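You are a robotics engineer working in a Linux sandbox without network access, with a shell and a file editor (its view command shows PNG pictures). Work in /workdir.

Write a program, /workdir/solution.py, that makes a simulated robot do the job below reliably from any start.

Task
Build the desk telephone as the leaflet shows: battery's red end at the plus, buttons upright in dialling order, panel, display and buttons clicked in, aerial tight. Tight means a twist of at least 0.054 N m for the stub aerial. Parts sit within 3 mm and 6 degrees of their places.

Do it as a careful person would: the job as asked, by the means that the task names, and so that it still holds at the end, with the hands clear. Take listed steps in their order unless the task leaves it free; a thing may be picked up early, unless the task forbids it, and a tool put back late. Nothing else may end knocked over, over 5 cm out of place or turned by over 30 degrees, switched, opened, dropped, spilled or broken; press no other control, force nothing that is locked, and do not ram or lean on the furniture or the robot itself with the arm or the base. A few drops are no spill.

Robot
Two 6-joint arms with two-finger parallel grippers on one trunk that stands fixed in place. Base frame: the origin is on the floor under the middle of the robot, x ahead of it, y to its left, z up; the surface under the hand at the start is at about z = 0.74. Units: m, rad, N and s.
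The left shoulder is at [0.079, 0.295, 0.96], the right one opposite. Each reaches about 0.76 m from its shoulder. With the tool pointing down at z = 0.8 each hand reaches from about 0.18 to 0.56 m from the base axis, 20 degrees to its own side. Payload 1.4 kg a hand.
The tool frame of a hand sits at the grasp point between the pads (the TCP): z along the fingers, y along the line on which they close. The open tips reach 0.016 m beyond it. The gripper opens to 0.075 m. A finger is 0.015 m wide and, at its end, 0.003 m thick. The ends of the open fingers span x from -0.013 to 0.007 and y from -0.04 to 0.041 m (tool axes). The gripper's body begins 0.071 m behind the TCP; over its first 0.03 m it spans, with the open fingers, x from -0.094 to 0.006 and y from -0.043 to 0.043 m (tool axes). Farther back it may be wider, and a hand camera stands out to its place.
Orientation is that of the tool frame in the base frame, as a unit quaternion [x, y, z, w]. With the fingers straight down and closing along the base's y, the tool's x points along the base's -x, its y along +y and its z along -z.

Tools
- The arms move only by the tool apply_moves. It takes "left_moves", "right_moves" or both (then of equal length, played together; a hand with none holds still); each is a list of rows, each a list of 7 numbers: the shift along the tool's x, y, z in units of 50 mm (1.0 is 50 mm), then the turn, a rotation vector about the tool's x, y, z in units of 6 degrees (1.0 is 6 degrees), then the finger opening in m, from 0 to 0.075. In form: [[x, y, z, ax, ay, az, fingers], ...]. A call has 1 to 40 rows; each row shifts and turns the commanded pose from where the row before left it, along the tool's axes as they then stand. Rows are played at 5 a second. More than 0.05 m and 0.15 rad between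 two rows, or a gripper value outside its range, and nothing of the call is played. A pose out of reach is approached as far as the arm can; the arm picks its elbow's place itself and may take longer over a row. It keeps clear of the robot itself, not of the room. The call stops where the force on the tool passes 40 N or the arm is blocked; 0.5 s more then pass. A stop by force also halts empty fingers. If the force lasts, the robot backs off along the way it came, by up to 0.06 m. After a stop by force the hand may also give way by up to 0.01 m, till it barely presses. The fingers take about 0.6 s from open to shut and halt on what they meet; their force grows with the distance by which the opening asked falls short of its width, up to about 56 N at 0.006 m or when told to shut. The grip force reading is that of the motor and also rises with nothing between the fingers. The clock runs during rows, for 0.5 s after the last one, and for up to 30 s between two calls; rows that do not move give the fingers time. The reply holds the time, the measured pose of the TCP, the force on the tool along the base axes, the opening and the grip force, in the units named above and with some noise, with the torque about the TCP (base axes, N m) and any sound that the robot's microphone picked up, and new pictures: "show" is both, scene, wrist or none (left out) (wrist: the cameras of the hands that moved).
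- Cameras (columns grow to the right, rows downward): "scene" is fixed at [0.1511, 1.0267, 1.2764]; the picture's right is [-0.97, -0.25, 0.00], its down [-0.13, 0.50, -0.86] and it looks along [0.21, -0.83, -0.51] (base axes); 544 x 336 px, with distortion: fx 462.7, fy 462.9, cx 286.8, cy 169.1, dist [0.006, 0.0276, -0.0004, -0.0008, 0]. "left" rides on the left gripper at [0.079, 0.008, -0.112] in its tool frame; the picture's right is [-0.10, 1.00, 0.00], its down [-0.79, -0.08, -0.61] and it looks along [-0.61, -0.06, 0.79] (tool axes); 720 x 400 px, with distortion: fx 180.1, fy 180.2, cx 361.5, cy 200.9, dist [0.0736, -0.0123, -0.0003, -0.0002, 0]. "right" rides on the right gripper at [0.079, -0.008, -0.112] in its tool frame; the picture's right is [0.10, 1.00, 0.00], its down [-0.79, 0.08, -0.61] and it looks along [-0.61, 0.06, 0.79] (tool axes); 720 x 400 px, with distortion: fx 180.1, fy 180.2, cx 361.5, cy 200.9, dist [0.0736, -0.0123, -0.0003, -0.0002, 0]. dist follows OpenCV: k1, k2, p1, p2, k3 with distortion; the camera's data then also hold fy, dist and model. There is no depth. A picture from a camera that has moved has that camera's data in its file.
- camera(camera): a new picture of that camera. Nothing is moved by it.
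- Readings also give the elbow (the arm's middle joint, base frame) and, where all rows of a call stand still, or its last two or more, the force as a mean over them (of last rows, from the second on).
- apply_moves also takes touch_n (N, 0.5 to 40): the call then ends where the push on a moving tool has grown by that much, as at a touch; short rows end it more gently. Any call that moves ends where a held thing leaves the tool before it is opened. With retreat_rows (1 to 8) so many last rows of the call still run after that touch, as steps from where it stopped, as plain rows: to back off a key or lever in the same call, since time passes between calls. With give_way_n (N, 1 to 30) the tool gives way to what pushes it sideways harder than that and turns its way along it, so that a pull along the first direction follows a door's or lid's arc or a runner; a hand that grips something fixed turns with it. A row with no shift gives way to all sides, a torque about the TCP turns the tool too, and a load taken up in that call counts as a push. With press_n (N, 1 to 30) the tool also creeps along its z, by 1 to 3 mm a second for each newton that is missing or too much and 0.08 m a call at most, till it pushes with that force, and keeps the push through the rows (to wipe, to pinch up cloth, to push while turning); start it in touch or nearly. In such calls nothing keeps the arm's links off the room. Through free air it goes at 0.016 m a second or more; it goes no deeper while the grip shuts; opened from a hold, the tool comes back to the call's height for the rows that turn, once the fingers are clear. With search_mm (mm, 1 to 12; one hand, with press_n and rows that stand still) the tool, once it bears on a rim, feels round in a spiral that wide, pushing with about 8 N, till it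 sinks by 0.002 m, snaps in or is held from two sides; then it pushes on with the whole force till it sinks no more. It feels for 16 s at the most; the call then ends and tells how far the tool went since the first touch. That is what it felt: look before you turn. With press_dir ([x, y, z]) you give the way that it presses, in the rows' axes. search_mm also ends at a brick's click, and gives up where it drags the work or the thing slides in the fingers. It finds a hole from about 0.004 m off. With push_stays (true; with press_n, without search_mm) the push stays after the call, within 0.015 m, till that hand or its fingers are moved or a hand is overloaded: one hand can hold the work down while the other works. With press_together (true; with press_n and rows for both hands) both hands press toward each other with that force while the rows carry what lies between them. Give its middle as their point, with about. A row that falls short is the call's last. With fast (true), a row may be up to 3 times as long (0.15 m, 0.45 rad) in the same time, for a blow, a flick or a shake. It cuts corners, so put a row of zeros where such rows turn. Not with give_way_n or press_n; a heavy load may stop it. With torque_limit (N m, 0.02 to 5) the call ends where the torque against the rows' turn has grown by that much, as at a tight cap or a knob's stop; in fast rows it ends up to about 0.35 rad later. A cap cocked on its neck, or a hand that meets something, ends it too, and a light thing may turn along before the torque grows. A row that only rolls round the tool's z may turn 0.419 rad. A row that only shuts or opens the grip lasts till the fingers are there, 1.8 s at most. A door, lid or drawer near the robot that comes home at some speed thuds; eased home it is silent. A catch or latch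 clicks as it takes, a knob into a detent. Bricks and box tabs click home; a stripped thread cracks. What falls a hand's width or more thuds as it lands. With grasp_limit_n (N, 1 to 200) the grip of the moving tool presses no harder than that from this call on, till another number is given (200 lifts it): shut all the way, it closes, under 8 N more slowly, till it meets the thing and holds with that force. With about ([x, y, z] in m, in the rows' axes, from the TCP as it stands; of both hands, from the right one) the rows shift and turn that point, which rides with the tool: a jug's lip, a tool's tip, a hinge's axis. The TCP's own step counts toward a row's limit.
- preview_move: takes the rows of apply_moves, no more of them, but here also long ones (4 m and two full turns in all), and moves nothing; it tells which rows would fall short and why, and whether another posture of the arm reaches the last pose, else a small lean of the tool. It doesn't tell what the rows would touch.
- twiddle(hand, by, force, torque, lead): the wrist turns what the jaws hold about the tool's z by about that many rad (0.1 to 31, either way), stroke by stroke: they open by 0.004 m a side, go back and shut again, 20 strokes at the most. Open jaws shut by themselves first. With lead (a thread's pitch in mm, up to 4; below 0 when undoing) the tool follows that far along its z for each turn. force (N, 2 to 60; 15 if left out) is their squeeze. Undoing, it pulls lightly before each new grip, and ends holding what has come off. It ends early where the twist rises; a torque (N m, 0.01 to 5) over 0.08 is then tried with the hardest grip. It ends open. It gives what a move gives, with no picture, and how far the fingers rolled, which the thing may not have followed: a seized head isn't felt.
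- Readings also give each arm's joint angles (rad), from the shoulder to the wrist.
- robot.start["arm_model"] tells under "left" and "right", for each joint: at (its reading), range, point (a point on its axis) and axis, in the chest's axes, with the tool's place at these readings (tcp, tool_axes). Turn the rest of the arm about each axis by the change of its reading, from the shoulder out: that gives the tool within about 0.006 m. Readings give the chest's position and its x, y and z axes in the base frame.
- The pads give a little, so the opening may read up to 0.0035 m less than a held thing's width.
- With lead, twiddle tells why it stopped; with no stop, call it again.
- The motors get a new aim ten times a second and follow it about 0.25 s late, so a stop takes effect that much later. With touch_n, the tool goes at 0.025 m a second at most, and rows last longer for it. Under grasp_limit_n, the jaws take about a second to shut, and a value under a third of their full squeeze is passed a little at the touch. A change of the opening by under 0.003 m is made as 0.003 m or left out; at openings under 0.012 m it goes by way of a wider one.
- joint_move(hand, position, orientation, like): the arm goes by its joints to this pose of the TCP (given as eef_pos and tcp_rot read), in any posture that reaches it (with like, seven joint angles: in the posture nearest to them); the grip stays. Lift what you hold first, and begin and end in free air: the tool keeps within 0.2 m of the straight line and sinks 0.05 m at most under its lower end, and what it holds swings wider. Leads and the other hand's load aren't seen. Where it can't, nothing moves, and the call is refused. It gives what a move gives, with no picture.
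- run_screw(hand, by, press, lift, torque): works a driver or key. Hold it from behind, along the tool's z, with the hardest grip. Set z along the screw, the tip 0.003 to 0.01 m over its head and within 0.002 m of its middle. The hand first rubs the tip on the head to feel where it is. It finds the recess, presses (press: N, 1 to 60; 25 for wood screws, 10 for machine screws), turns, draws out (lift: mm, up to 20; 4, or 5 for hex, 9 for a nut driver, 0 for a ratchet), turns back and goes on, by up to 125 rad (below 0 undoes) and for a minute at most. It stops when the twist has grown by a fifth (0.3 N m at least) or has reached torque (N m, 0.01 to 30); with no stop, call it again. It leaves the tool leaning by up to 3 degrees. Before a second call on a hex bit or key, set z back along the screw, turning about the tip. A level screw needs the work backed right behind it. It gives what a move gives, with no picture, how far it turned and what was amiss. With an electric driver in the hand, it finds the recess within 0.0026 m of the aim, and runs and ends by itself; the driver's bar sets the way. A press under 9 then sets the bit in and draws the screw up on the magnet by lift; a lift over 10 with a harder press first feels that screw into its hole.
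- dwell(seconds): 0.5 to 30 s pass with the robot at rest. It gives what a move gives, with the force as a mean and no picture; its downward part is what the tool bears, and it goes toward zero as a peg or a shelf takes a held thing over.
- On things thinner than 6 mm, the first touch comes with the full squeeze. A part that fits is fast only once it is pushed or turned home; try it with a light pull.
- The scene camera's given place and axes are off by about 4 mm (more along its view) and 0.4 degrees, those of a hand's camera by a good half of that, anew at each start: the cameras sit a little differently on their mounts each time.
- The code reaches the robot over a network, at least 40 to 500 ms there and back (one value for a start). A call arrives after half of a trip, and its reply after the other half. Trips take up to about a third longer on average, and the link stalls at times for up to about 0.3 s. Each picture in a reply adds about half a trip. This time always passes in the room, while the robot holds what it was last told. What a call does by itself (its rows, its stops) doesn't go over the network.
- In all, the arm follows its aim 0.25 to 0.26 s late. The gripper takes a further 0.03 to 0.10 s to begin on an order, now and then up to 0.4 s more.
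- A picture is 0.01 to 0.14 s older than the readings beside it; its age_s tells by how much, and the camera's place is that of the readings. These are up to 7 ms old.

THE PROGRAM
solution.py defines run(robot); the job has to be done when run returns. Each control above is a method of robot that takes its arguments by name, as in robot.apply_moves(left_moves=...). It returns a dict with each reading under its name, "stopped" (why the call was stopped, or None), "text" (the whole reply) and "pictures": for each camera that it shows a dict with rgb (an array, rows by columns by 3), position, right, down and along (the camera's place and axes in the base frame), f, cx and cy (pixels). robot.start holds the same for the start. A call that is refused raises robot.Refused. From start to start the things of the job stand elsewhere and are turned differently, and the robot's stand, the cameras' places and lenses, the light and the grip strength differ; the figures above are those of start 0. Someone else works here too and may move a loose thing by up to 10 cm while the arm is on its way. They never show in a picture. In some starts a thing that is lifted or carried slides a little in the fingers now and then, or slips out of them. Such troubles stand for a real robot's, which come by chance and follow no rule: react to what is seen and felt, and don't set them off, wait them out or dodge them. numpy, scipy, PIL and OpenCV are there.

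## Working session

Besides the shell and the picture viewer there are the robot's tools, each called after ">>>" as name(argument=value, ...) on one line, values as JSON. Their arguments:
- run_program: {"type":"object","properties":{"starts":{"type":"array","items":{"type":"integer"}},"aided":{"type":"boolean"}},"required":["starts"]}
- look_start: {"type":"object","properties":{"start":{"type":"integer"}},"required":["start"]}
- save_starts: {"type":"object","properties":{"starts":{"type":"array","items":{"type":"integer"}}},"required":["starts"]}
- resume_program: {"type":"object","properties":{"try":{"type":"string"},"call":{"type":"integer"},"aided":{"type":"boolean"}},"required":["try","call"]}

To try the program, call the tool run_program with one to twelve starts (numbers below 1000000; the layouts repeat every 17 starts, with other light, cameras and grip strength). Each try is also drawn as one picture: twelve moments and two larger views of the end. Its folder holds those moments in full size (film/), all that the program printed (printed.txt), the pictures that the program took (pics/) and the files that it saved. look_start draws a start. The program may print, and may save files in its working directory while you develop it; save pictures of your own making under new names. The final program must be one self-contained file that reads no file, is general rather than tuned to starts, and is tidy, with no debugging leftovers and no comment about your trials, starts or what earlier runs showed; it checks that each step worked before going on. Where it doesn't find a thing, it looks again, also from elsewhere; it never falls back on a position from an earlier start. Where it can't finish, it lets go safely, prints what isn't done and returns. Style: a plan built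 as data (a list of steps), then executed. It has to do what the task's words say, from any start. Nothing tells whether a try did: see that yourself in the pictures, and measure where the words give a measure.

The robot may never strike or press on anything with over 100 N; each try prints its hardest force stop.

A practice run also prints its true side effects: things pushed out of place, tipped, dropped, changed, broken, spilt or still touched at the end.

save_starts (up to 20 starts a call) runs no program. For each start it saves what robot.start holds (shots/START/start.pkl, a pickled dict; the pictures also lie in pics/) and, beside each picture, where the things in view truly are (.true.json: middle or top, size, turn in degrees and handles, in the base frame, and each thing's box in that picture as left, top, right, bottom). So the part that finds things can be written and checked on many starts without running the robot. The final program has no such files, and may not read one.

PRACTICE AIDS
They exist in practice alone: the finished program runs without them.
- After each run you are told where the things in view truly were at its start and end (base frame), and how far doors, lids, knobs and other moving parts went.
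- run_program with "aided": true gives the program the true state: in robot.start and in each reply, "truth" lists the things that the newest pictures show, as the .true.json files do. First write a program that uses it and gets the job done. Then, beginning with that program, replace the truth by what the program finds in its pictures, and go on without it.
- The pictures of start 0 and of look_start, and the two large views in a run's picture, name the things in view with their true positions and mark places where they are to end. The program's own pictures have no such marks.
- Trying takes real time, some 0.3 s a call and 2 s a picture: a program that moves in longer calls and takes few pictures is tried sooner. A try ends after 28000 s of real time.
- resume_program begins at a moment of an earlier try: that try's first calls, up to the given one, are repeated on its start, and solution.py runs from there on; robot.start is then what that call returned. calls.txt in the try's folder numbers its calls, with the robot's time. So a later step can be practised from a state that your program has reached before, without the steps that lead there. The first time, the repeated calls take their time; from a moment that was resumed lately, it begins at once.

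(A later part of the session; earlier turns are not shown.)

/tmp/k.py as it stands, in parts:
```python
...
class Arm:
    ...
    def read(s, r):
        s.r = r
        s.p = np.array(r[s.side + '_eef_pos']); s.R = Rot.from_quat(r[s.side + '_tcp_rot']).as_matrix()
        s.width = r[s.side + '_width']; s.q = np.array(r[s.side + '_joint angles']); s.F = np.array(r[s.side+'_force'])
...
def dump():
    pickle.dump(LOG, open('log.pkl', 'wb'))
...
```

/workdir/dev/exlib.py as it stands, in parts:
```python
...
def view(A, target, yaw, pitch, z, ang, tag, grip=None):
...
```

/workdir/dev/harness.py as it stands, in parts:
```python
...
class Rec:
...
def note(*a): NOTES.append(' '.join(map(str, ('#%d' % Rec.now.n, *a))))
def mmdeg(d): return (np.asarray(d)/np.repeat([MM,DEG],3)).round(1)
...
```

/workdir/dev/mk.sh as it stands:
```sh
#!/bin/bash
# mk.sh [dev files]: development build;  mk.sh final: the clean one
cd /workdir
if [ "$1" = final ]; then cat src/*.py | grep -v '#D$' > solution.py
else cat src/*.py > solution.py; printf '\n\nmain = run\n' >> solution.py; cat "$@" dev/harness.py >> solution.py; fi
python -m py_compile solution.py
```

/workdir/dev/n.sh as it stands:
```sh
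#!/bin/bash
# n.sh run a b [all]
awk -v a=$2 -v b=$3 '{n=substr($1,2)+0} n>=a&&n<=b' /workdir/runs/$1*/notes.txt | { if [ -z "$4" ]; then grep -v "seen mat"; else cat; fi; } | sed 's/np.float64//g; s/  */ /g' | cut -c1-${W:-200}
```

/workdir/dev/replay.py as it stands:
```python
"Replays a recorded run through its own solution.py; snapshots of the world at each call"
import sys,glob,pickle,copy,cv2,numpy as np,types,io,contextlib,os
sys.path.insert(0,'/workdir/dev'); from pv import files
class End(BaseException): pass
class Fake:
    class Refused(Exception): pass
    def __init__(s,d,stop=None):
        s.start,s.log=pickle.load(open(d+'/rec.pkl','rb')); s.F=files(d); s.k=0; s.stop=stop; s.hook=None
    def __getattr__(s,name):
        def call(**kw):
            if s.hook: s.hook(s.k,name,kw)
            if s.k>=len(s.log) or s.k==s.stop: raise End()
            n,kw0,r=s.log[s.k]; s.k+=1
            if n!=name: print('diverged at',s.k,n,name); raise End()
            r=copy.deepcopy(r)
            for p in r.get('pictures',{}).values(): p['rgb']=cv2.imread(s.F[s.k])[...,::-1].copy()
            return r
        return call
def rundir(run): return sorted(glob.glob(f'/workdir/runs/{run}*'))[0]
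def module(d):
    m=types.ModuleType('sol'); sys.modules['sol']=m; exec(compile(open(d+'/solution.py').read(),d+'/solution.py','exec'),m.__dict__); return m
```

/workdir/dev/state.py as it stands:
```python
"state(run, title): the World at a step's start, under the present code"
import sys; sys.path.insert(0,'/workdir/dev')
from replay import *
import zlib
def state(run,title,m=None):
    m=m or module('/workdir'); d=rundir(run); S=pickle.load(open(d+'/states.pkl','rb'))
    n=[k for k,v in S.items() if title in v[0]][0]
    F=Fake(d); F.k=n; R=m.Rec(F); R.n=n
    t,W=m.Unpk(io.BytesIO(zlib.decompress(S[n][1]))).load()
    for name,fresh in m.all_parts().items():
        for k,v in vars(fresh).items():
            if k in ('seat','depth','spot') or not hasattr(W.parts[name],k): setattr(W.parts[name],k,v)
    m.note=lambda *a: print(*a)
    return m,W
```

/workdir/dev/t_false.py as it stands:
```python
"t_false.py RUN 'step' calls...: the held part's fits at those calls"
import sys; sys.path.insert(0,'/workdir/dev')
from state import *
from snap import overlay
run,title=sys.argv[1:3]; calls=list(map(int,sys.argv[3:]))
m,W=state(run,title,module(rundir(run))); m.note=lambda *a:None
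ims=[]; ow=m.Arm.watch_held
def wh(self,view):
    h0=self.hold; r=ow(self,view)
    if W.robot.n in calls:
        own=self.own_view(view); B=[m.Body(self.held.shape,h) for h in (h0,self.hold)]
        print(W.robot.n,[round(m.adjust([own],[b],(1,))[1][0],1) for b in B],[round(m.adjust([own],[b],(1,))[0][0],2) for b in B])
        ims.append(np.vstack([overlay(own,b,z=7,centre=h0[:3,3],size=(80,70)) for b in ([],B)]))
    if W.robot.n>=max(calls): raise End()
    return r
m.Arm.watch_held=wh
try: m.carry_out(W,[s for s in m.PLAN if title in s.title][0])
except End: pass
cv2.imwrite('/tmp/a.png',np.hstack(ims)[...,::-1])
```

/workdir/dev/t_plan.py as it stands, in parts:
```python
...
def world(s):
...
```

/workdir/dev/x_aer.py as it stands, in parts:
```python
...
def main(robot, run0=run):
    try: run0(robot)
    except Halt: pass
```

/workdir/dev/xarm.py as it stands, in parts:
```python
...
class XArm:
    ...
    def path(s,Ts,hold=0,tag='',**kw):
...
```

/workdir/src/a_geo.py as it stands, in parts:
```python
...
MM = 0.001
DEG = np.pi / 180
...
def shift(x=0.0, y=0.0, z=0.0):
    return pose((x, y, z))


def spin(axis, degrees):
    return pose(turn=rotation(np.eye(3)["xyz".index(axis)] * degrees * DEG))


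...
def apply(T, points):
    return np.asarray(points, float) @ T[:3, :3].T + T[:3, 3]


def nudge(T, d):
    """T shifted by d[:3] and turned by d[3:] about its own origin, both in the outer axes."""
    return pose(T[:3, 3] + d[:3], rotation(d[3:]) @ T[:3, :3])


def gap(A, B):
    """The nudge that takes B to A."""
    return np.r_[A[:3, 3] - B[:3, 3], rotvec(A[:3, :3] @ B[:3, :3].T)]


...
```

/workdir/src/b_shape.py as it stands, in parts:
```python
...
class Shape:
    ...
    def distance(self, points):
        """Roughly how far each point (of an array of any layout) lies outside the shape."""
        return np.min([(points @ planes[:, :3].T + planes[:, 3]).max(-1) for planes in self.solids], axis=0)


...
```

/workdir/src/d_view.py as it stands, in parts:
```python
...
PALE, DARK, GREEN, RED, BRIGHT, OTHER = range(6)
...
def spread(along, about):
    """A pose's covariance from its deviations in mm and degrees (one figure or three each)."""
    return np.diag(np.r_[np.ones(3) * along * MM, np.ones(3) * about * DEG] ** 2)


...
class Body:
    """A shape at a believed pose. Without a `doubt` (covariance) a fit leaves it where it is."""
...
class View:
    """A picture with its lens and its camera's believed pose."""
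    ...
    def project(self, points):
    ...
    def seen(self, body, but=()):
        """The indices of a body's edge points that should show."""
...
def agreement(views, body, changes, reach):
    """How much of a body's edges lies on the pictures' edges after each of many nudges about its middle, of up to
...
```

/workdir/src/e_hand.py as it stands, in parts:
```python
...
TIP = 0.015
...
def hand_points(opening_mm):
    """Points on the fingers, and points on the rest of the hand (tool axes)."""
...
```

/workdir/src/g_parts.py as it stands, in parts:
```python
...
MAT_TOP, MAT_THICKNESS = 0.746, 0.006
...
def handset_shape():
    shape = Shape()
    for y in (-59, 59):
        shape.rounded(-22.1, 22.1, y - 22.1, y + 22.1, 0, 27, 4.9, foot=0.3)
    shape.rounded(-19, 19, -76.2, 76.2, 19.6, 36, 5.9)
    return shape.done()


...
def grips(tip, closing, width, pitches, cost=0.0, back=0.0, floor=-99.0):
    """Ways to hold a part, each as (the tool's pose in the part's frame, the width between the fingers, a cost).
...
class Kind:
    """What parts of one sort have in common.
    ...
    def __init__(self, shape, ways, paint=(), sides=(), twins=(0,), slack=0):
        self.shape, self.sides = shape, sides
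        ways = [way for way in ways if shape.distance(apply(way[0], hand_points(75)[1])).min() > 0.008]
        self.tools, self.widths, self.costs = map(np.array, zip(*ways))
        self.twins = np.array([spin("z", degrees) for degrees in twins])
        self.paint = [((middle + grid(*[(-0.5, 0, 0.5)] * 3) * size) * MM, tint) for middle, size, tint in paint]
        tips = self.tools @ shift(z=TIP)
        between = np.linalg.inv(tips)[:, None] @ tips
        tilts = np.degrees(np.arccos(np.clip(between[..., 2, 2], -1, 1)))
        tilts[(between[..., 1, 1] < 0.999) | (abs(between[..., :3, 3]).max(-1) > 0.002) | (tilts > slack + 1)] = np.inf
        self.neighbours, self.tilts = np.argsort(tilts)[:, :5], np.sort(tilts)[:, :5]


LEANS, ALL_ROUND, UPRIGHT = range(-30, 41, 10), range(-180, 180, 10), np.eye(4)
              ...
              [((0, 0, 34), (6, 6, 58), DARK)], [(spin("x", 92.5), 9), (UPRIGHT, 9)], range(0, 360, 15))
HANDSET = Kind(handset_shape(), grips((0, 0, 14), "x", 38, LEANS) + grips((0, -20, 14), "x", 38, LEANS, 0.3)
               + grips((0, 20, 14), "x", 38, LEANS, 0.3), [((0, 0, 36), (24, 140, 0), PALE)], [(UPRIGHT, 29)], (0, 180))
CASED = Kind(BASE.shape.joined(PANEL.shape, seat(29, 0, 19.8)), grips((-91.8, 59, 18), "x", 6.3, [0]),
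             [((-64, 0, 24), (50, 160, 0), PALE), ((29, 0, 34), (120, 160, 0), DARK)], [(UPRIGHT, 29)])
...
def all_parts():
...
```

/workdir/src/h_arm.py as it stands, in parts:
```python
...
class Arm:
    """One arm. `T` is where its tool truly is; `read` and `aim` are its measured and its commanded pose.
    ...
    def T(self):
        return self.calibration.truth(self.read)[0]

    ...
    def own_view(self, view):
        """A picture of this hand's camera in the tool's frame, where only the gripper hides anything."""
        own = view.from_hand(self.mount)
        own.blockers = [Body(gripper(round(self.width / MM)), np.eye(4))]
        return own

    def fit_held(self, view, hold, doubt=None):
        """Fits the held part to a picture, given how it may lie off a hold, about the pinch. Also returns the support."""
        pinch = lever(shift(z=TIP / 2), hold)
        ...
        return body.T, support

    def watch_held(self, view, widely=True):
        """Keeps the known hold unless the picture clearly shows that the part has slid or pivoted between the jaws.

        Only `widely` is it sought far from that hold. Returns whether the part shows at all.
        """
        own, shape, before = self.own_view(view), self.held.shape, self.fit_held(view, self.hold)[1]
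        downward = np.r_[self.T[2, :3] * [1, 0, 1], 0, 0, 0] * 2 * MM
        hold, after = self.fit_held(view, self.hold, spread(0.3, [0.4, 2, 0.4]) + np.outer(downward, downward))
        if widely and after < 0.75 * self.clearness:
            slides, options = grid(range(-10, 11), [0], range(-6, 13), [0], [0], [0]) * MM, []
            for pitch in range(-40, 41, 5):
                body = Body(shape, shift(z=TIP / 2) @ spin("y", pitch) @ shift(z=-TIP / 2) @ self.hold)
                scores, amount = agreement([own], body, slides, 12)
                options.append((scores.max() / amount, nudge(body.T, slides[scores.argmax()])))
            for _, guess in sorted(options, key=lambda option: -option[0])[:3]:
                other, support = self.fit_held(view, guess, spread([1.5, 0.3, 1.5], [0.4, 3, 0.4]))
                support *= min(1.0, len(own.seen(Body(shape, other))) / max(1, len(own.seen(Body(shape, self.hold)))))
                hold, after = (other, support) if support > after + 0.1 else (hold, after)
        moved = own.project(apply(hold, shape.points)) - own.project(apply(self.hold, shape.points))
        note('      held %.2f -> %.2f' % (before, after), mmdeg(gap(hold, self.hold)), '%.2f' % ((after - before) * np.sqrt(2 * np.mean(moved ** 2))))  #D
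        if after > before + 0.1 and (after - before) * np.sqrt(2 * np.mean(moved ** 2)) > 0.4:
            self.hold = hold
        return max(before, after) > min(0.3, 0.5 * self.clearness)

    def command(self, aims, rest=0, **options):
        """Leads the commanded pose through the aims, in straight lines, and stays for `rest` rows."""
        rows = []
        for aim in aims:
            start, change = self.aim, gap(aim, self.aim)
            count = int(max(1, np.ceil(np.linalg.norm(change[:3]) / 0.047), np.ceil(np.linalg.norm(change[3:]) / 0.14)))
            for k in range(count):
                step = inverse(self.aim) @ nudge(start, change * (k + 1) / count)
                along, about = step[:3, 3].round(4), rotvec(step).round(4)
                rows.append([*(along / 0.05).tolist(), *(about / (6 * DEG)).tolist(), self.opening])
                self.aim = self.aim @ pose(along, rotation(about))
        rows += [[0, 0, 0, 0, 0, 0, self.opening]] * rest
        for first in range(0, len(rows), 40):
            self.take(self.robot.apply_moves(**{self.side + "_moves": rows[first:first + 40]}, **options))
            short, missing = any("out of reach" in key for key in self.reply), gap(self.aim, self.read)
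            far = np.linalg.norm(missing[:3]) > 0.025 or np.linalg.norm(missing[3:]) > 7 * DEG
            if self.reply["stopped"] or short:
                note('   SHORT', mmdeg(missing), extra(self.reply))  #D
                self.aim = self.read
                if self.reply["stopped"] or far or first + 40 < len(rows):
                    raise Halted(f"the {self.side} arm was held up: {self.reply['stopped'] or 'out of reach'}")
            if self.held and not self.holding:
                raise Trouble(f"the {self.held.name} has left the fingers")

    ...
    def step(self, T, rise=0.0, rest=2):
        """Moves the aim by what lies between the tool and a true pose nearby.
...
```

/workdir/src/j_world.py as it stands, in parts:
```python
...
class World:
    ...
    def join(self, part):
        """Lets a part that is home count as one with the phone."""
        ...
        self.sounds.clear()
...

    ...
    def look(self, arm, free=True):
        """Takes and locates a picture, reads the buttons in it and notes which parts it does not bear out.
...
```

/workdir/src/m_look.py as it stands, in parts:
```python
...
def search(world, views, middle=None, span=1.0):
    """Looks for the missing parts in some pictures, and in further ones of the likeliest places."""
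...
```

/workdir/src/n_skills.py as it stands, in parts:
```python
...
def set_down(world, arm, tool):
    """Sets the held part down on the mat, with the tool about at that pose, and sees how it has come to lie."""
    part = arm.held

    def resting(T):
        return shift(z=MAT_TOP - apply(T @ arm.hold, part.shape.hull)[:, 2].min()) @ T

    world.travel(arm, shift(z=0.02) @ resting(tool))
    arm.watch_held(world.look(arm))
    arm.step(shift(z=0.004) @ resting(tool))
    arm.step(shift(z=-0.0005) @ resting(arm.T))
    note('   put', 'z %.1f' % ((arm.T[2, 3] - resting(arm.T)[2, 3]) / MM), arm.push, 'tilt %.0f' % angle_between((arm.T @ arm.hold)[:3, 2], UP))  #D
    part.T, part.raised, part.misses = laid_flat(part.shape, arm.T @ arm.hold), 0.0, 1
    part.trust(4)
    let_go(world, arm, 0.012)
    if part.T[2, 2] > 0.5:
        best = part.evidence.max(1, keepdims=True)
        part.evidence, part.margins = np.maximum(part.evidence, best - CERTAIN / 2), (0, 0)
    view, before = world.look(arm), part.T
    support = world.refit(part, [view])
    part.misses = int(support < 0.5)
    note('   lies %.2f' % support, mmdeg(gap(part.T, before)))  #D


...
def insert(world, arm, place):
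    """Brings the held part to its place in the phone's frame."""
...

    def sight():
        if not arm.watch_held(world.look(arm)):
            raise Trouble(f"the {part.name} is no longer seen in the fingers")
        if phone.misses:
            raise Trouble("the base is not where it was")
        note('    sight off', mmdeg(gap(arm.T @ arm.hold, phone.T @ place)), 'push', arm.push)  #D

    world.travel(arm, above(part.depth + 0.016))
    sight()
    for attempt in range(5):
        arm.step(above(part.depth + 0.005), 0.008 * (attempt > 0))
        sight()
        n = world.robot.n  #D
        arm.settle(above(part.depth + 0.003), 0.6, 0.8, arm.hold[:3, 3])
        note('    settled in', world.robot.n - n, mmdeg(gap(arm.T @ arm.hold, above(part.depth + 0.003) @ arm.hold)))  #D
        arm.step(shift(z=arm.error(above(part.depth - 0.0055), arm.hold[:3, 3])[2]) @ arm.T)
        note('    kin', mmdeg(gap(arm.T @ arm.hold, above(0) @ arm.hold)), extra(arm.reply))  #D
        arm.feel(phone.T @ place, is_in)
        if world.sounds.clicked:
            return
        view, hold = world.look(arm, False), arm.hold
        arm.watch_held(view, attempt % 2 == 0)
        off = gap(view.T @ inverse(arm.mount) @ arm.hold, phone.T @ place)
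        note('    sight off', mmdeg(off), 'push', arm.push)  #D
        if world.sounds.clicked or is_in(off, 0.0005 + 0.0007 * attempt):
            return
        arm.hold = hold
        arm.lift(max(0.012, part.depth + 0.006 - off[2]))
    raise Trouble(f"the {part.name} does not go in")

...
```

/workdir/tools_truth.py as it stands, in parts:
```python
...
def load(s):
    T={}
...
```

```bash
cd /workdir; export OMP_NUM_THREADS=1 OPENBLAS_NUM_THREADS=1; python dev/t_false.py 035_start124 'button 9' 620 625 629
```

```text
620 [np.float64(23.4), np.float64(27.0)] [np.float64(0.43), np.float64(0.64)]
Trouble on the way to fit button 9: the right arm was held up: stopped in row 3 (right hand): the force on the tool passed its limit at 41 N (the readings are from after the stop); the commanded pose is now the measured one.
625 [np.float64(27.0), np.float64(26.8)] [np.float64(0.1), np.float64(0.52)]
Trouble on the way to fit button 9: the right arm was held up: stopped in row 3 (right hand): the force on the tool passed its limit at 54 N (the readings are from after the stop); the commanded pose is now the measured one.
629 [np.float64(26.8), np.float64(27.2)] [np.float64(0.17), np.float64(0.64)]
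```

View /tmp/a.png

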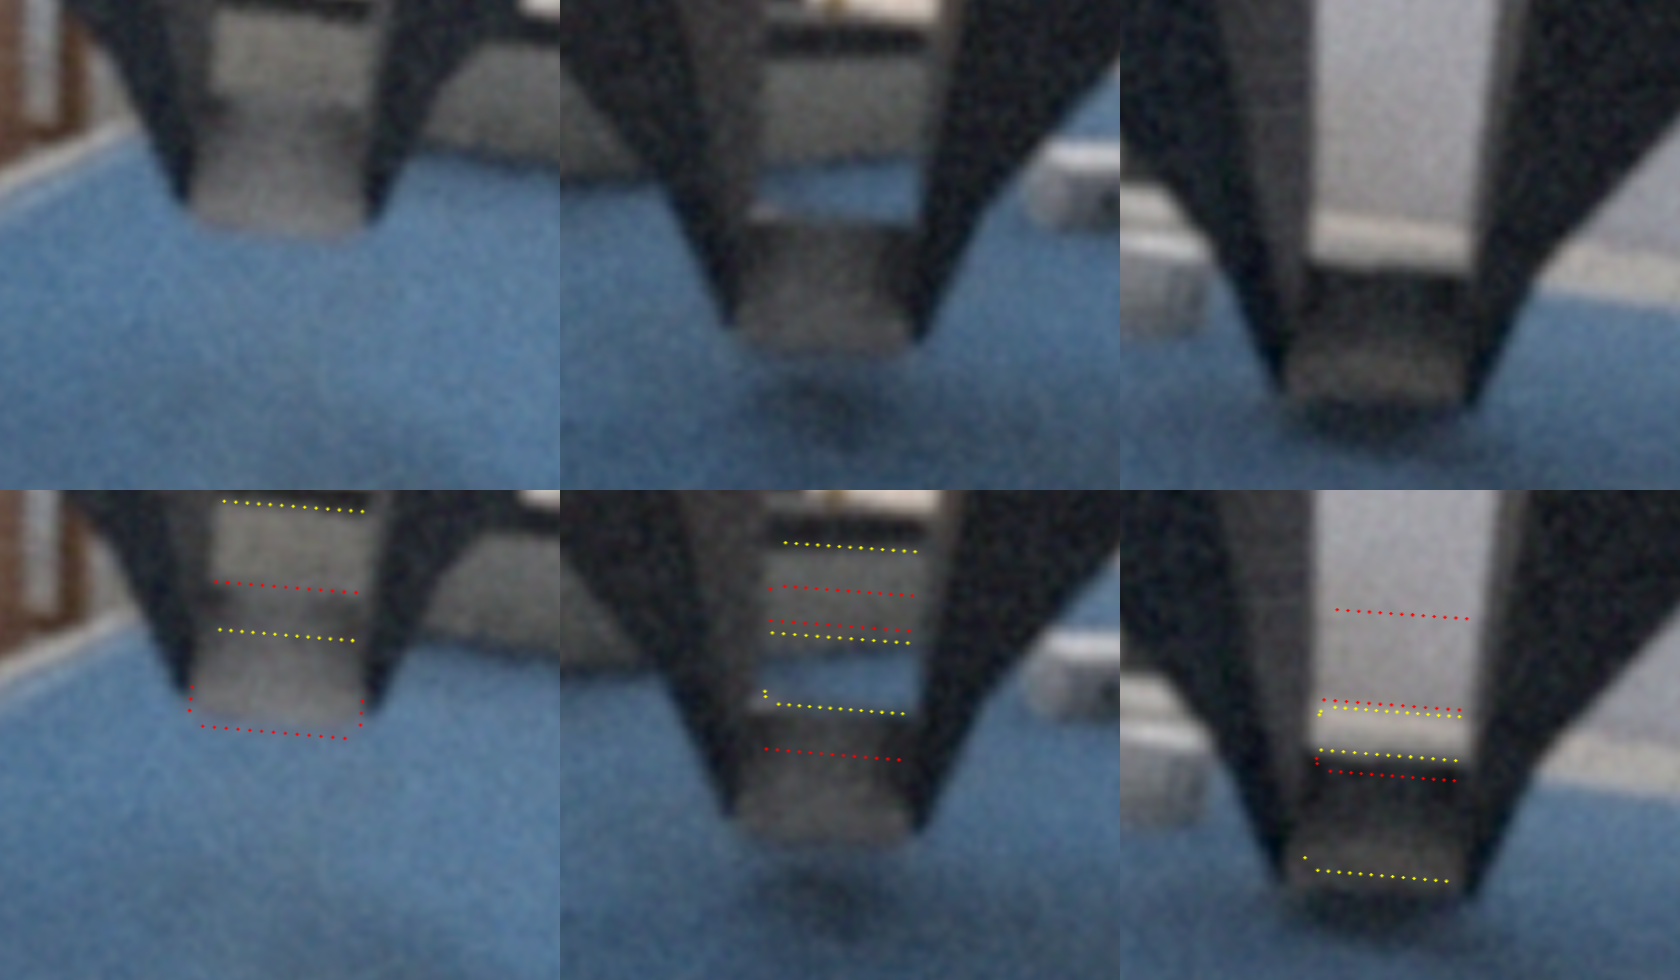

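```bash
cd /workdir; python - <<'E'
import glob,re,numpy as np
for f in sorted(glob.glob('/workdir/runs/03[2345]*/notes.txt')):
    L=open(f).read().split('\n'); name=None; contact=False
    for i,l in enumerate(L):
        g=re.search(r'take (.*?) (left|right)',l)
        if g: name=g.group(1); contact=False
        g=re.search(r'grip .* sup (\S+)',l)
        if g: clear=g.group(1)
        if ' kin ' in l: contact=True
        g=re.search(r'held (\S+) -> (\S+) \[(.*?)\] (\S+)',l)
        if g:
            b,a,s=map(float,(g.group(1),g.group(2),g.group(4)))
            if a>b+.1 and s>.4:
                nxt=[x for x in L[i+1:i+14] if re.search('put|lies|done|TROUBLE',x)][:2]
                print(f[-13:-10],l.split()[0],name,'C' if contact else '-',clear,b,a,re.sub(' +',' ',g.group(3)),s,'|',' '.join(re.sub(' +',' ',x)[:48] for x in nxt))
E
```

```text
109 #40 base - 0.68 0.36 0.66 -0.3 -0.3 1.7 1. -0. 0.2 1.16 | #42 put z 0.2 -1.29 tilt 1 #45 lies 0.68 [-0. 0. -0. -0. -0. -0.]
109 #140 panel - 0.61 0.27 0.6  0.3 -0.6 0.6 0.9 -0.1 -0.6 1.48 | 
109 #317 button 3 - 0.89 0.39 0.8 -0.6 0. -0.7 -0. 0. 0.  0.44 | #319 put z 0.5 2.49 tilt 19 #322 lies 0.74 [-2.2 2.4 0.2 -1.3 -0.8 1.5]
109 #563 button 8 C 0.46 0.38 0.67 -1.1 0. -2.6 -0. -3.4 0.1 0.66 | #567 done button 8 0.93 [-0. -0.1 1.3 -4.1 -2.6  #579 put z 0.0 2.58 tilt 10
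110 #54 base - 0.73 0.3 0.71  0.8 0.3 1.3 -0.8 0. 0.5 1.59 | #56 put z -0.5 -1.22 tilt 1 #59 lies 0.78 [ 0. 0. -0. -0. -0. -0.]
111 #256 button call - 0.39 0.37 0.63 -0.1 -0. -2.1 -0. 0.3 -0.  0.41 | #258 put z 1.1 4.54 tilt 89 #261 lies 0.68 [ 0.6 0.3 0.1 1. -0.2 0.5]
111 #570 button 8 - 0.93 0.57 0.79  -1.7 -0.1 -2.3 -0. -21.8 0.  0.85 | #572 put z 2.8 9.14 tilt 2 #576 lies 0.71 [-0.2 -0.8 -0.1 0.6 0.4 0. ]
111 #671 button 0 - 0.89 0.57 0.85  -7.7 0. 3.5 -0. -29.4 0.  1.59 | #673 put z 1.3 5.46 tilt 11 #677 lies 0.65 [ 2.1 -7.1 -0.1 -0.9 -0.3 -1.2]
112 #40 base - 0.53 0.39 0.62 -0.1 0.2 1. -0.5 -0.1 -0.1 0.43 | #42 put z 0.9 -1.51 tilt 1 #45 lies 0.66 [ 0. 0. 0. 0. -0. 0.]
113 #40 base - 0.74 0.49 0.75 -0.2 -0.2 1.1 0.7 -0. 0.1 0.69 | #42 put z -0.8 -1.29 tilt 0 #45 lies 0.76 [-0. 0. 0. -0. 0. 0.]
113 #310 button 3 - 0.96 0.57 0.78  -3.8 -0.1 2.2 0. -18.3 -0.1 0.64 | #312 put z 1.2 18.56 tilt 2 #316 lies 0.75 [-3. -3.2 -0. 0.4 -0.7 0.7]
115 #387 button 2 - 0.75 0.44 0.79 -0. -0. -2.2 -0. 1.2 0.  0.56 | #399 done button 2 0.94 [ 0.1 -0.7 0.2 -0.1 0.7 
116 #40 base - 0.76 0.45 0.74 -0.4 -0.3 1.3 0.8 -0.1 0.2 0.94 | #42 put z -0.1 -0.83 tilt 1 #45 lies 0.77 [-0. 0. 0. -0. -0. -0.]
117 #259 button call C 0.70 0.48 0.71  1.4 -0. -2.7 0. 26.5 -0.  0.94 | #266 done button call 0.86 [ 0.2 -0.7 0.2 -1. -0
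117 #338 button 2 - 0.71 0.57 0.9  0.6 0. -2.4 -0. 2.2 0.  0.42 | #351 done button 2 0.91 [ 0.2 -0.6 -0.1 -1.7 -0.
117 #347 button 2 C 0.71 0.37 0.83 -6.3 0. -4.1 0. 6.1 -0.  4.34 | #351 done button 2 0.91 [ 0.2 -0.6 -0.1 -1.7 -0.
117 #481 button 6 - 0.51 0.46 0.92 -0. -0. 2.5 -0. -0.4 0.1 0.77 | 
117 #722 button # - 0.44 0.23 0.9 -2.4 -0. 9.8 -0. 20. 0.  2.14 | #724 put z -0.6 1.54 tilt 10 #727 lies 0.89 [-1.3 2.1 0. -1.5 -1.4 0.7]
118 #41 base - 0.79 0.38 0.81 -0.5 -0.1 1. 0.5 -0. 0.3 0.86 | #43 put z 0.5 -1.75 tilt 2 #46 lies 0.83 [-0. 0. -0. 0. -0. -0.]
118 #140 panel - 0.57 0.28 0.57  0.3 -0.6 0.6 0.9 -0.1 -0.6 2.15 | 
118 #149 panel C 0.57 0.42 0.6  0.2 -0.4 -0.2 0.5 0.4 -0.3 0.93 | #158 done panel 0.55 [ 0.2 -0.5 0.7 0.1 0. 0.2] 
118 #303 button 2 - 0.63 0.31 0.9  0. -0.1 -1.9 0. 1.3 -0.1 0.8 | #319 done button 2 0.84 [-0.6 -1. 0.2 -3.5 2.4 0
118 #315 button 2 C 0.63 0.28 0.72  0. 0.1 11.7 -0. -25.4 0.1 5.29 | #319 done button 2 0.84 [-0.6 -1. 0.2 -3.5 2.4 0 #332 put z -0.1 2.02 tilt 10
118 #456 button 6 - 0.42 0.34 0.54 -0.8 -0. -3.9 -0. -0. -0.  0.67 | 
118 #464 button 6 C 0.42 0.31 0.6  1.1 0. 1.9 -0. 2.8 0.  0.58 | #473 done button 6 0.91 [0.2 0.7 0.6 2.3 0.1 0.2
118 #566 button 8 - 0.61 0.4 0.77  1. 0. -2.3 0. 3.5 -0.  0.45 | #580 done button 8 0.82 [ 0.9 -0.2 0.7 1.7 -2.7 
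118 #643 button * - 0.60 0.46 0.9  1.2 0.1 -2.7 -0.1 4.7 0.1 0.65 | #657 done button * 0.88 [-0.4 0.3 0.5 3.1 0.6 0.
118 #653 button * C 0.60 0.34 0.87  -9.3 0. -7.3 0. -36.1 -0.  5.44 | #657 done button * 0.88 [-0.4 0.3 0.5 3.1 0.6 0. #666 TROUBLE fit button 0 the right arm was held
120 #60 base - 0.79 0.39 0.79 -0.4 0.2 1.2 -0.7 -0. -0.3 1.05 | #62 put z 0.3 -2.05 tilt 1 #65 lies 0.82 [ 0. 0. 0. 0. -0. 0.]
120 #83 speaker C 0.78 0.43 0.73  4.6 0.3 -8.9 0.1 -1.4 0.  0.42 | #95 done speaker 0.66 [-0.3 0.3 0.1 -0.4 1. 0.2]
120 #86 speaker C 0.78 0.43 0.77 -4.5 -0.3 8.6 0.1 0.6 -0.  0.46 | #95 done speaker 0.66 [-0.3 0.3 0.1 -0.4 1. 0.2]
120 #171 panel - 0.76 0.48 0.79  0.1 -0.2 0.6 1. -0. -0.2 2.41 | 
120 #317 button 2 - 0.40 0.57 0.75 -0.8 -0. -2.3 0. 0.1 -0.  0.41 | #327 done button 2 0.90 [-0.6 0.2 0.3 0.3 -2.1 0
120 #623 button 7 C 0.52 0.35 0.74  0.7 0.1 1.2 -0. 1.3 -0.  0.52 | #627 done button 7 0.92 [-0.1 -0.2 -0.4 0.6 0.4  #639 put z 0.1 1.62 tilt 10
120 #811 button # - 0.46 0.27 0.81 -3.7 -0.1 3. -0. -1.5 0.1 0.93 | #813 put z -0.5 1.21 tilt 11 #816 lies 0.81 [-0.9 -0.1 -0.1 0.9 -1.5 -0.7]
121 #40 base - 0.74 0.44 0.76 -0.2 0.2 1.1 -0.7 0. -0.2 0.89 | #42 put z -0.5 -1.74 tilt 1 #45 lies 0.74 [ 0. 0. -0. -0. -0. 0.]
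121 #91 battery C 0.53 0.39 0.7  1. 0.3 -2.4 0. 4.5 0.1 0.46 | #95 done battery 0.79 [ 0.7 -0.8 -1.1 1.8 3. 0.8
121 #384 button 3 C 0.52 0.25 0.58 -0.2 0. 2.5 -0. -1. 0.  0.5 | #388 done button 3 0.93 [0.2 0.3 0.2 1.6 0.3 0.1 #399 put z -1.4 1.36 tilt 9
121 #653 button # - 0.93 0.31 0.6 -0.8 -0. -1. -0. 0.1 0.  0.44 | #655 put z 0.5 5.05 tilt 20 #659 lies 0.71 [-3.1 4.1 0.1 -0.5 -1. 1.5]
121 #684 button # C 0.69 0.47 0.74  0.2 0. 2.5 -0. -33.4 0.  2.48 | #688 done button # 0.96 [-0.2 0.4 -0.1 1.3 1.4 1 #698 TROUBLE stand the aerial on its stud the ri
121 #717 aerial - 0.64 0.14 0.5 -3. -0.2 16.3 -0. 9.6 -0.1 1.46 | #719 put z 6.6 7.02 tilt 12 #723 lies 0.73 [-0.5 -6.4 -0. 0.3 0.1 -1.5]
122 #40 base - 0.63 0.29 0.61  0.6 -0.2 0.7 0.4 0. -0.4 0.64 | #42 put z 0.6 -1.34 tilt 1 #45 lies 0.61 [ 0. 0. -0. -0. -0. -0.]
122 #142 panel - 0.56 0.43 0.58  0.1 -0.3 0.4 0.7 -0. -0.2 0.56 | 
122 #151 panel C 0.56 0.39 0.58  0.1 -0.2 0.5 1.4 0.3 -0.2 1.01 | #159 done panel 0.34 [-1.4 -1.3 0.5 0. 1.7 0.7]  #161 done panel 0.30 [ 2.7 -1.6 0.1 -0.3 0.7 1.1
122 #307 button 1 - 0.47 0.43 0.72  0.7 0. -2.7 0. 4. -0.  0.47 | #316 done button 1 0.92 [-0.1 0.4 1.4 -4.8 1.2 0
124 #64 speaker C 0.62 0.34 0.71  4.1 0.2 -7.5 0.1 -1.8 0.  0.48 | #75 done speaker 0.69 [0.1 2.8 3.1 1.3 1.1 1.7] 
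124 #320 button 3 - 0.90 0.33 0.57 -1. -0.1 -1.2 -0. -0. 0.  0.41 | #322 put z 0.5 7.19 tilt 20 #326 lies 0.66 [ 1.1 -2.5 0. 0.8 0.7 -0.3]
124 #423 button 5 - 0.86 0.37 0.59 -10.6 -0. 9.6 -0. -25.3 0.  1.03 | #425 put z 0.2 3.27 tilt 6 #428 lies 0.46 [-0.2 -1.2 0. -1.9 -0.6 -2. ]
124 #557 button 8 - 0.90 0.39 0.68  -6.5 0. 6.1 -0.1 -18.6 0.1 0.9 | #559 put z 0.2 4.54 tilt 1 #562 lies 0.44 [-1.5 4.4 0. -0.4 -0.3 1.7]
124 #620 button 9 - 0.93 0.43 0.64 -17.4 -0. -0.7 -0. -28.8 0.1 3.43 | #622 TROUBLE fit button 9 the right arm was held #626 TROUBLE fit button 9 the right arm was held
124 #625 button 9 - 0.93 0.1 0.52 -12. 0. 1.1 0. -36.6 -0.1 3.12 | #626 TROUBLE fit button 9 the right arm was held #631 put z 3.1 12.0 tilt 24
124 #629 button 9 - 0.93 0.17 0.64 14.8 0. 6.7 -0. 34. 0.  6.73 | #631 put z 3.1 12.0 tilt 24 #635 lies 0.39 [ 1.6 -0.3 0. -0.4 0.2 -3. ]
126 #41 base - 0.68 0.46 0.67 -0.2 -0.2 1.1 0.8 -0. 0.  0.6 | #43 put z 0.4 -1.46 tilt 1 #46 lies 0.70 [-0. 0. -0. -0. -0. -0.]
126 #126 panel - 0.61 0.28 0.63  0.3 -0.7 0.4 0.6 -0.1 -0.6 1.52 | 
126 #135 panel C 0.61 0.44 0.62 -0.1 0.2 -0.6 -0.3 0.4 0.1 1.27 | #146 done panel 0.60 [ 0.3 -0.7 0.7 0.1 0.1 0. ]
127 #194 panel - 0.67 0.28 0.67  0.3 -0.6 0.9 1.2 -0.2 -0.5 2.48 | 
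127 #206 panel C 0.67 0.49 0.67  0.2 -0.4 -0.5 0.4 0.7 -0.4 0.96 | #215 done panel 0.67 [ 0.7 -0.8 0.3 0.1 -0. 0.1]
127 #576 button 7 C 0.61 0.29 0.59  0.6 -0.2 1.7 0.1 0.7 -0.1 0.5 | #587 done button 7 0.81 [-0.2 0.1 0.7 0.7 0.8 1.
127 #652 button 9 - 0.66 0.48 0.84 -0.8 -0.1 2.5 0. -2.9 -0.1 0.51 | #667 done button 9 0.96 [ 0. 0.1 0.5 0.3 -2. 0.5
128 #301 button 1 C 0.52 0.17 0.5 -0.1 0. 1.9 -0. -1.9 0.1 0.49 | #310 done button 1 0.76 [-0.4 -0.6 1.1 0.4 1.6 1
128 #434 button 6 - 0.85 0.37 0.61 -1.1 0. -1.2 0. -0. -0.  0.46 | #436 put z 0.5 6.54 tilt 20 #440 lies 0.60 [-2.1 -1.4 -0. -0.1 -0.4 0.9]
128 #530 button 8 - 0.60 0.47 0.8  1. 0.1 -3.2 0. 3.7 -0.1 0.57 | #538 done button 8 0.84 [ 0.6 0. 1. 2.7 -2.6 1.2
128 #684 button # - 0.93 0.45 0.69  -3.4 0. -0.4 0. -24.9 -0.  1.06 | #686 put z 1.6 27.0 tilt 5 #690 lies 0.62 [ 1.4 -1.2 0.1 -0.3 -0.2 -0.1]
129 #40 base - 0.81 0.44 0.82 -0.4 0.2 1. -0.6 -0. -0.2 0.86 | #42 put z 1.9 -1.71 tilt 1 #45 lies 0.82 [ 0. -0. -0. -0. -0. 0.]
129 #149 panel - 0.76 0.39 0.76 -1.2 -0.1 2.7 0.2 -3.7 -0.1 1.2 | 
129 #535 button 8 - 0.84 0.36 0.79 -0.6 0. -0.7 0. 0.1 -0.  0.44 | #537 put z 0.2 3.02 tilt 19 #540 lies 0.75 [-0.5 1.1 -0. 0.3 0.4 0. ]
129 #661 button 0 - 0.91 0.48 0.65  -2.8 -0.1 -1.4 0. -25.1 -0.1 0.73 | #663 put z 2.5 16.99 tilt 5 #667 lies 0.58 [ 0.7 1.1 0.2 0.4 -0.4 0.4]
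```

```bash
cd /workdir; export OMP_NUM_THREADS=1 OPENBLAS_NUM_THREADS=1; python - <<'E'
def sub(f,a,b,n=1):
    s=open('src/'+f).read(); assert s.count(a)==n,(f,a,s.count(a)); open('src/'+f,'w').write(s.replace(a,b))
s=open('src/h_arm.py').read()
a=s.index('    def watch_held'); b=s.index('    def command')
s=s[:a]+'''    def watch_held(self, view, slides=range(13)):
        """Keeps the known hold unless the picture clearly shows that the part has slid or pivoted between the jaws.

        It may have slid down by one of the `slides` (mm). It pivots only under its weight, unless it may have been
        pushed up. Returns whether the part shows at all.
        """
        own, shape, before = self.own_view(view), self.held.shape, self.fit_held(view, self.hold)[1]
        downward = np.r_[-self.T[2, :3] * [1, 0, 1], 0, 0, 0] * MM
        doubt = spread(0.3, [0.4, 2, 0.4]) + 4 * np.outer(downward, downward)
        hold, after = self.fit_held(view, self.hold, doubt)
        if slides and after < 0.75 * self.clearness:
            options, shown = [], len(own.seen(Body(shape, self.hold)))
            for pitch in np.arange(-20, 21) * 2:
                body = Body(shape, shift(z=TIP / 2) @ spin("y", pitch) @ shift(z=-TIP / 2) @ self.hold)
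                sinking = (body.middle - apply(self.hold, shape.middle)) @ downward[:3] / MM
                if min(slides) < 0 or sinking >= 0.008 * abs(pitch) * DEG:
                    scores, amount = agreement([own], body, np.outer(slides, downward), 12)
                    options += [(score / amount, 0.006 * abs(pitch) + 0.01 * abs(slide), nudge(body.T, slide * downward))
                                for score, slide in zip(scores, slides)]
            merit = after + 0.1
            for _, oddness, guess in sorted(options, key=lambda option: option[1] - option[0])[:4]:
                other, support = self.fit_held(view, guess, doubt + spread([0.7, 0, 0.7], 0))
                support *= min(1.0, len(own.seen(Body(shape, other))) / max(1, shown))
                if support - oddness > merit:
                    hold, after, merit = other, support, support - oddness
        moved = own.project(apply(hold, shape.points)) - own.project(apply(self.hold, shape.points))
        note('      held %.2f -> %.2f' % (before, after), mmdeg(gap(hold, self.hold)), '%.2f' % ((after - before) * np.sqrt(2 * np.mean(moved ** 2))))  #D
        if after > before + 0.1 and (after - before) * np.sqrt(2 * np.mean(moved ** 2)) > 0.4:
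            self.hold = hold
        return max(before, after) > min(0.3, 0.5 * self.clearness)

'''+s[b:]
open('src/h_arm.py','w').write(s)
sub('n_skills.py','''    def sight():
        if not arm.watch_held(world.look(arm)):''','''    def sight(pushed=False):
        if not arm.watch_held(world.look(arm), range(-8 * pushed, 13)):''')
sub('n_skills.py','''        sight()
        n = world''','''        sight(attempt > 0)
        n = world''')
sub('n_skills.py','''arm.watch_held(view, attempt % 2 == 0)''','''arm.watch_held(view, () if attempt % 2 else range(-8, 1))''')
sub('n_skills.py','''        return shift(z=MAT_TOP - apply(T @ arm.hold, part.shape.hull)[:, 2].min()) @ T
''','''        lowest = min(apply(T @ arm.hold, part.shape.hull)[:, 2].min(), apply(T, hand_points(0)[0])[:, 2].min())
        return shift(z=MAT_TOP - lowest) @ T
''')
sub('n_skills.py','''    arm.step(shift(z=-0.0005) @ resting(arm.T))
''','''    if arm.push < 10:
        arm.step(shift(z=-0.0005) @ resting(arm.T))
''')
sub('g_parts.py','''        ways = [way for way in ways if shape.distance(apply(way[0], hand_points(75)[1])).min() > 0.008]
''','''        ways = [(tool, width, cost) for tool, width, cost in ways
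                if shape.distance(apply(tool, hand_points(75)[1])).min() > 0.008
                and (not width or shape.distance(apply(tool, hand_points(round(width / MM))[0])).min() > 0)]
''')
sub('g_parts.py','''HANDSET = Kind(handset_shape(), grips((0, 0, 14), "x", 38, LEANS) + grips((0, -20, 14), "x", 38, LEANS, 0.3)
               + grips((0, 20, 14), "x", 38, LEANS, 0.3), [((0, 0, 36), (24, 140, 0), PALE)], [(UPRIGHT, 29)], (0, 180))
''','''HANDSET = Kind(handset_shape(), [way for y, width in ((0, 38), (-20, 38), (20, 38), (-50, 44.2), (50, 44.2))
                                 for way in grips((0, y, 14), "x", width, LEANS, abs(y) / 60, floor=13)],
               [((0, 0, 36), (24, 140, 0), PALE)], [(UPRIGHT, 29)], (0, 180))
''')
E
dev/mk.sh; cat > dev/t_held3.py <<'E'
"collects every watch_held input of recorded runs (replayed by their own code)"
import sys; sys.path.insert(0,'/workdir/dev')
from replay import *
import contextlib,io
for run in sys.argv[1:]:
    d=rundir(run); m=module(d); F=Fake(d); out=[]; ow=m.Arm.watch_held
    def wh(self,view,*a):
        n=F.k; rec=dict(n=n,pic=view.source[1],name=self.held.name,hold=self.hold,clear=self.clearness,T=self.T,mount=self.mount,width=self.width,push=self.push)
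        r=ow(self,view,*a); rec['new']=self.hold; out.append(rec); return r
    m.Arm.watch_held=wh
    with contextlib.redirect_stdout(io.StringIO()):
        try: m.main(m.Rec(F))
        except End: pass
    pickle.dump(out,open(f'/tmp/held_{run}.pkl','wb')); print(run,len(out),F.k,len(F.log))
E
(timeout 560 python dev/t_held3.py 035_start124 034_start117 > /tmp/h1.txt 2>&1 & timeout 560 python dev/t_held3.py 034_start118 035_start129 > /tmp/h2.txt 2>&1; wait; cat /tmp/h1.txt /tmp/h2.txt)
```

```text
(no output)
```

```bash
cd /workdir; export OMP_NUM_THREADS=1 OPENBLAS_NUM_THREADS=1; ls -la /tmp/held_*; cat > dev/t_held4.py <<'E'
import sys; sys.path.insert(0,'/workdir/dev')
from replay import *
import time
m=module('/workdir'); P=m.all_parts(); np.set_printoptions(precision=1,suppress=True,linewidth=200)
for f in sorted(glob.glob('/tmp/held_0*.pkl')):
    for r in pickle.load(open(f,'rb')):
        class A(m.Arm):
            T=r['T']
            def __init__(s): s.held,s.hold,s.clearness,s.mount,s.width=P[r['name']],r['hold'],r['clear'],r['mount'],r['width']
        a=A(); N=[]; m.note=lambda *x:N.append(x); t=time.time()
        ok=a.watch_held(m.View(r['pic']),range(-8,1) if r['push']>5 else range(13))
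        old,new=m.mmdeg(m.gap(r['new'],r['hold'])),m.mmdeg(m.gap(a.hold,r['hold']))
        if old.any() or new.any() or not ok: print(f[-7:-4],r['n'],r['name'],'C' if r['push']>5 else '-',old,new,N[0][0].strip(),ok,'%.1fs'%(time.time()-t))
E
python dev/t_held4.py
```

```text
-rw-r--r-- 1 agent agent 66589951 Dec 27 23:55 /tmp/held_034_start118.pkl
-rw-r--r-- 1 agent agent 60536917 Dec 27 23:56 /tmp/held_035_start124.pkl
118 41 base - [-0.5 -0.1  1.   0.5 -0.   0.3] [-0.5 -0.1  1.   0.5 -0.   0.3] held 0.38 -> 0.81 True 0.1s
118 140 panel - [ 0.3 -0.6  0.6  0.9 -0.1 -0.6] [ 0.3 -0.6  0.6  0.9 -0.1 -0.6] held 0.28 -> 0.57 True 0.1s
118 149 panel C [ 0.2 -0.4 -0.2  0.5  0.4 -0.3] [ 0.2 -0.4 -0.2  0.5  0.4 -0.3] held 0.42 -> 0.60 True 0.0s
118 303 button 2 - [ 0.  -0.1 -1.9  0.   1.3 -0.1] [ 0.  -0.1 -1.9  0.   1.3 -0.1] held 0.31 -> 0.90 True 0.0s
118 315 button 2 C [  0.    0.1  11.7  -0.  -25.4   0.1] [0. 0. 0. 0. 0. 0.] held 0.28 -> 0.47 True 0.2s
118 456 button 6 - [-0.8 -0.  -3.9 -0.  -0.  -0. ] [-0.8 -0.  -3.9 -0.  -0.  -0. ] held 0.34 -> 0.54 True 0.0s
118 464 button 6 C [ 1.1  0.   1.9 -0.   2.8  0. ] [ 1.1  0.   1.9 -0.   2.8  0. ] held 0.31 -> 0.60 True 0.0s
118 566 button 8 - [ 1.   0.  -2.3  0.   3.5 -0. ] [ 1.   0.  -2.3  0.   3.5 -0. ] held 0.40 -> 0.77 True 0.0s
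118 643 button * - [ 1.2  0.1 -2.7 -0.1  4.7  0.1] [ 1.2  0.1 -2.7 -0.1  4.7  0.1] held 0.46 -> 0.90 True 0.0s
118 653 button * C [ -9.3   0.   -7.3   0.  -36.1  -0. ] [0. 0. 0. 0. 0. 0.] held 0.34 -> 0.40 True 0.3s
124 64 speaker C [ 4.1  0.2 -7.5  0.1 -1.8  0. ] [0. 0. 0. 0. 0. 0.] held 0.34 -> 0.45 True 0.3s
124 320 button 3 - [-1.  -0.1 -1.2 -0.  -0.   0. ] [-1.  -0.1 -1.2 -0.  -0.   0. ] held 0.33 -> 0.57 True 0.1s
124 423 button 5 - [-10.6  -0.    9.6  -0.  -25.3   0. ] [0. 0. 0. 0. 0. 0.] held 0.37 -> 0.46 True 0.1s
124 557 button 8 - [ -6.5   0.    6.1  -0.1 -18.6   0.1] [0. 0. 0. 0. 0. 0.] held 0.39 -> 0.44 True 0.1s
124 620 button 9 - [-17.4  -0.   -0.7  -0.  -28.8   0.1] [0. 0. 0. 0. 0. 0.] held 0.43 -> 0.44 True 0.0s
124 625 button 9 - [-12.    0.    1.1   0.  -36.6  -0.1] [0. 0. 0. 0. 0. 0.] held 0.10 -> 0.22 False 0.1s
124 629 button 9 C [14.8  0.   6.7 -0.  34.   0. ] [ -1.1   0.   -3.6  -0.  -11.2   0. ] held 0.17 -> 0.51 True 0.1s
```

```bash
cd /workdir; W=150 dev/n.sh 035_start122 148 200 | grep -v "sway\|press" | head -40; grep -h " check " runs/035*/notes.txt | awk '$(NF-3)<0.45 || $4<0.45 && $3!="button" {print}' | head -0; for r in 122 124 126 127 128 129; do echo $r; grep -h " check " runs/035_start$r/notes.txt | python -c "
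import sys,re
for l in sys.stdin:
    g=re.search(r'(#\d+) +check (.*?) (\d\.\d\d)',l)
    if float(g.group(3))<.5: print('  ',*g.groups(),end='')
print()"; done
```

```text
#148 settled in 4 [-0. -0.1 -0.1 -0.5 -0. -0.2]
#149 kin [-0.5 1. 0.6 -0.3 0.2 -0. ] 
#151 held 0.39 -> 0.58 [ 0.1 -0.2 0.5 1.4 0.3 -0.2] 1.01
#151 sight off [-1.6 -0.9 1.7 -0. 1.5 -0.3] push 8.4
#159 done panel 0.34 [-1.4 -1.3 0.5 0. 1.7 0.7] 2.2 []
#161 done panel 0.30 [ 2.7 -1.6 0.1 -0.3 0.7 1.1] 3.5 []
#163 done panel 0.28 [-0.6 -0.2 1. 0. 2.4 0.2] 1.8 []
#163 TROUBLE fit the panel the panel has not stayed in its seat
#167 check panel 0.53 [-6.84 -0.31 0.59]
#167 hop panel 0.08 None [0 0]
#169 take panel left lean 8 sup 0.50 [-0.4 0.3 -0.2 0.5 0.1 0.3]
#174 grip [ 0.1 0.1 0.4 0. -0.2 0.2] w 39.2 sup 0.49 [-0.8 0.3 -0.4 -0.1 0.1 0.6] sz 0.34
#177 held 0.50 -> 0.50 [-0.1 -0. 0. -0. -0. 0. ] 0.00
#177 sight off [-3.9 -1.3 16.5 -0.5 0.6 -0.1] push -1.95
#179 held 0.49 -> 0.49 [ 0. -0. -0. 0.1 -0.1 0. ] 0.00
#179 sight off [ 0.5 -0.9 13.4 -0.2 -0.2 0.1] push -0.58
#181 settled in 2 [ 0.2 -0.2 0.2 -0.2 -0.2 -0.1]
#182 kin [-0.1 0.6 0.5 -0. -0.4 -0.1] 
#185 held 0.50 -> 0.50 [-0. -0. -0.1 0.1 0. 0. ] -0.00
#185 sight off [-0.2 0.6 0.2 0.1 -0.4 -0. ] push 7.77
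#191 done panel 0.51 [ 0.1 0.4 -1. 0.3 -0. -0.1] 1.1 ['snap']
#191 STEP fit the display
#194 take display right lean 40 sup 0.63 [ 0.1 -0. 0. -0.1 -0.1 0.7]
#199 turn -45 -43.9933519011181 0.0308 0.032
122
   #1026 handset 0.06
124
   #158 display 0.00   #430 button 5 0.04   #564 button 8 0.05   #639 button 9 0.02
126
   #310 base 0.23   #362 button 3 0.00
127
   #115 battery 0.24   #247 aerial 0.00
128

129
   #329 button 3 0.00
```

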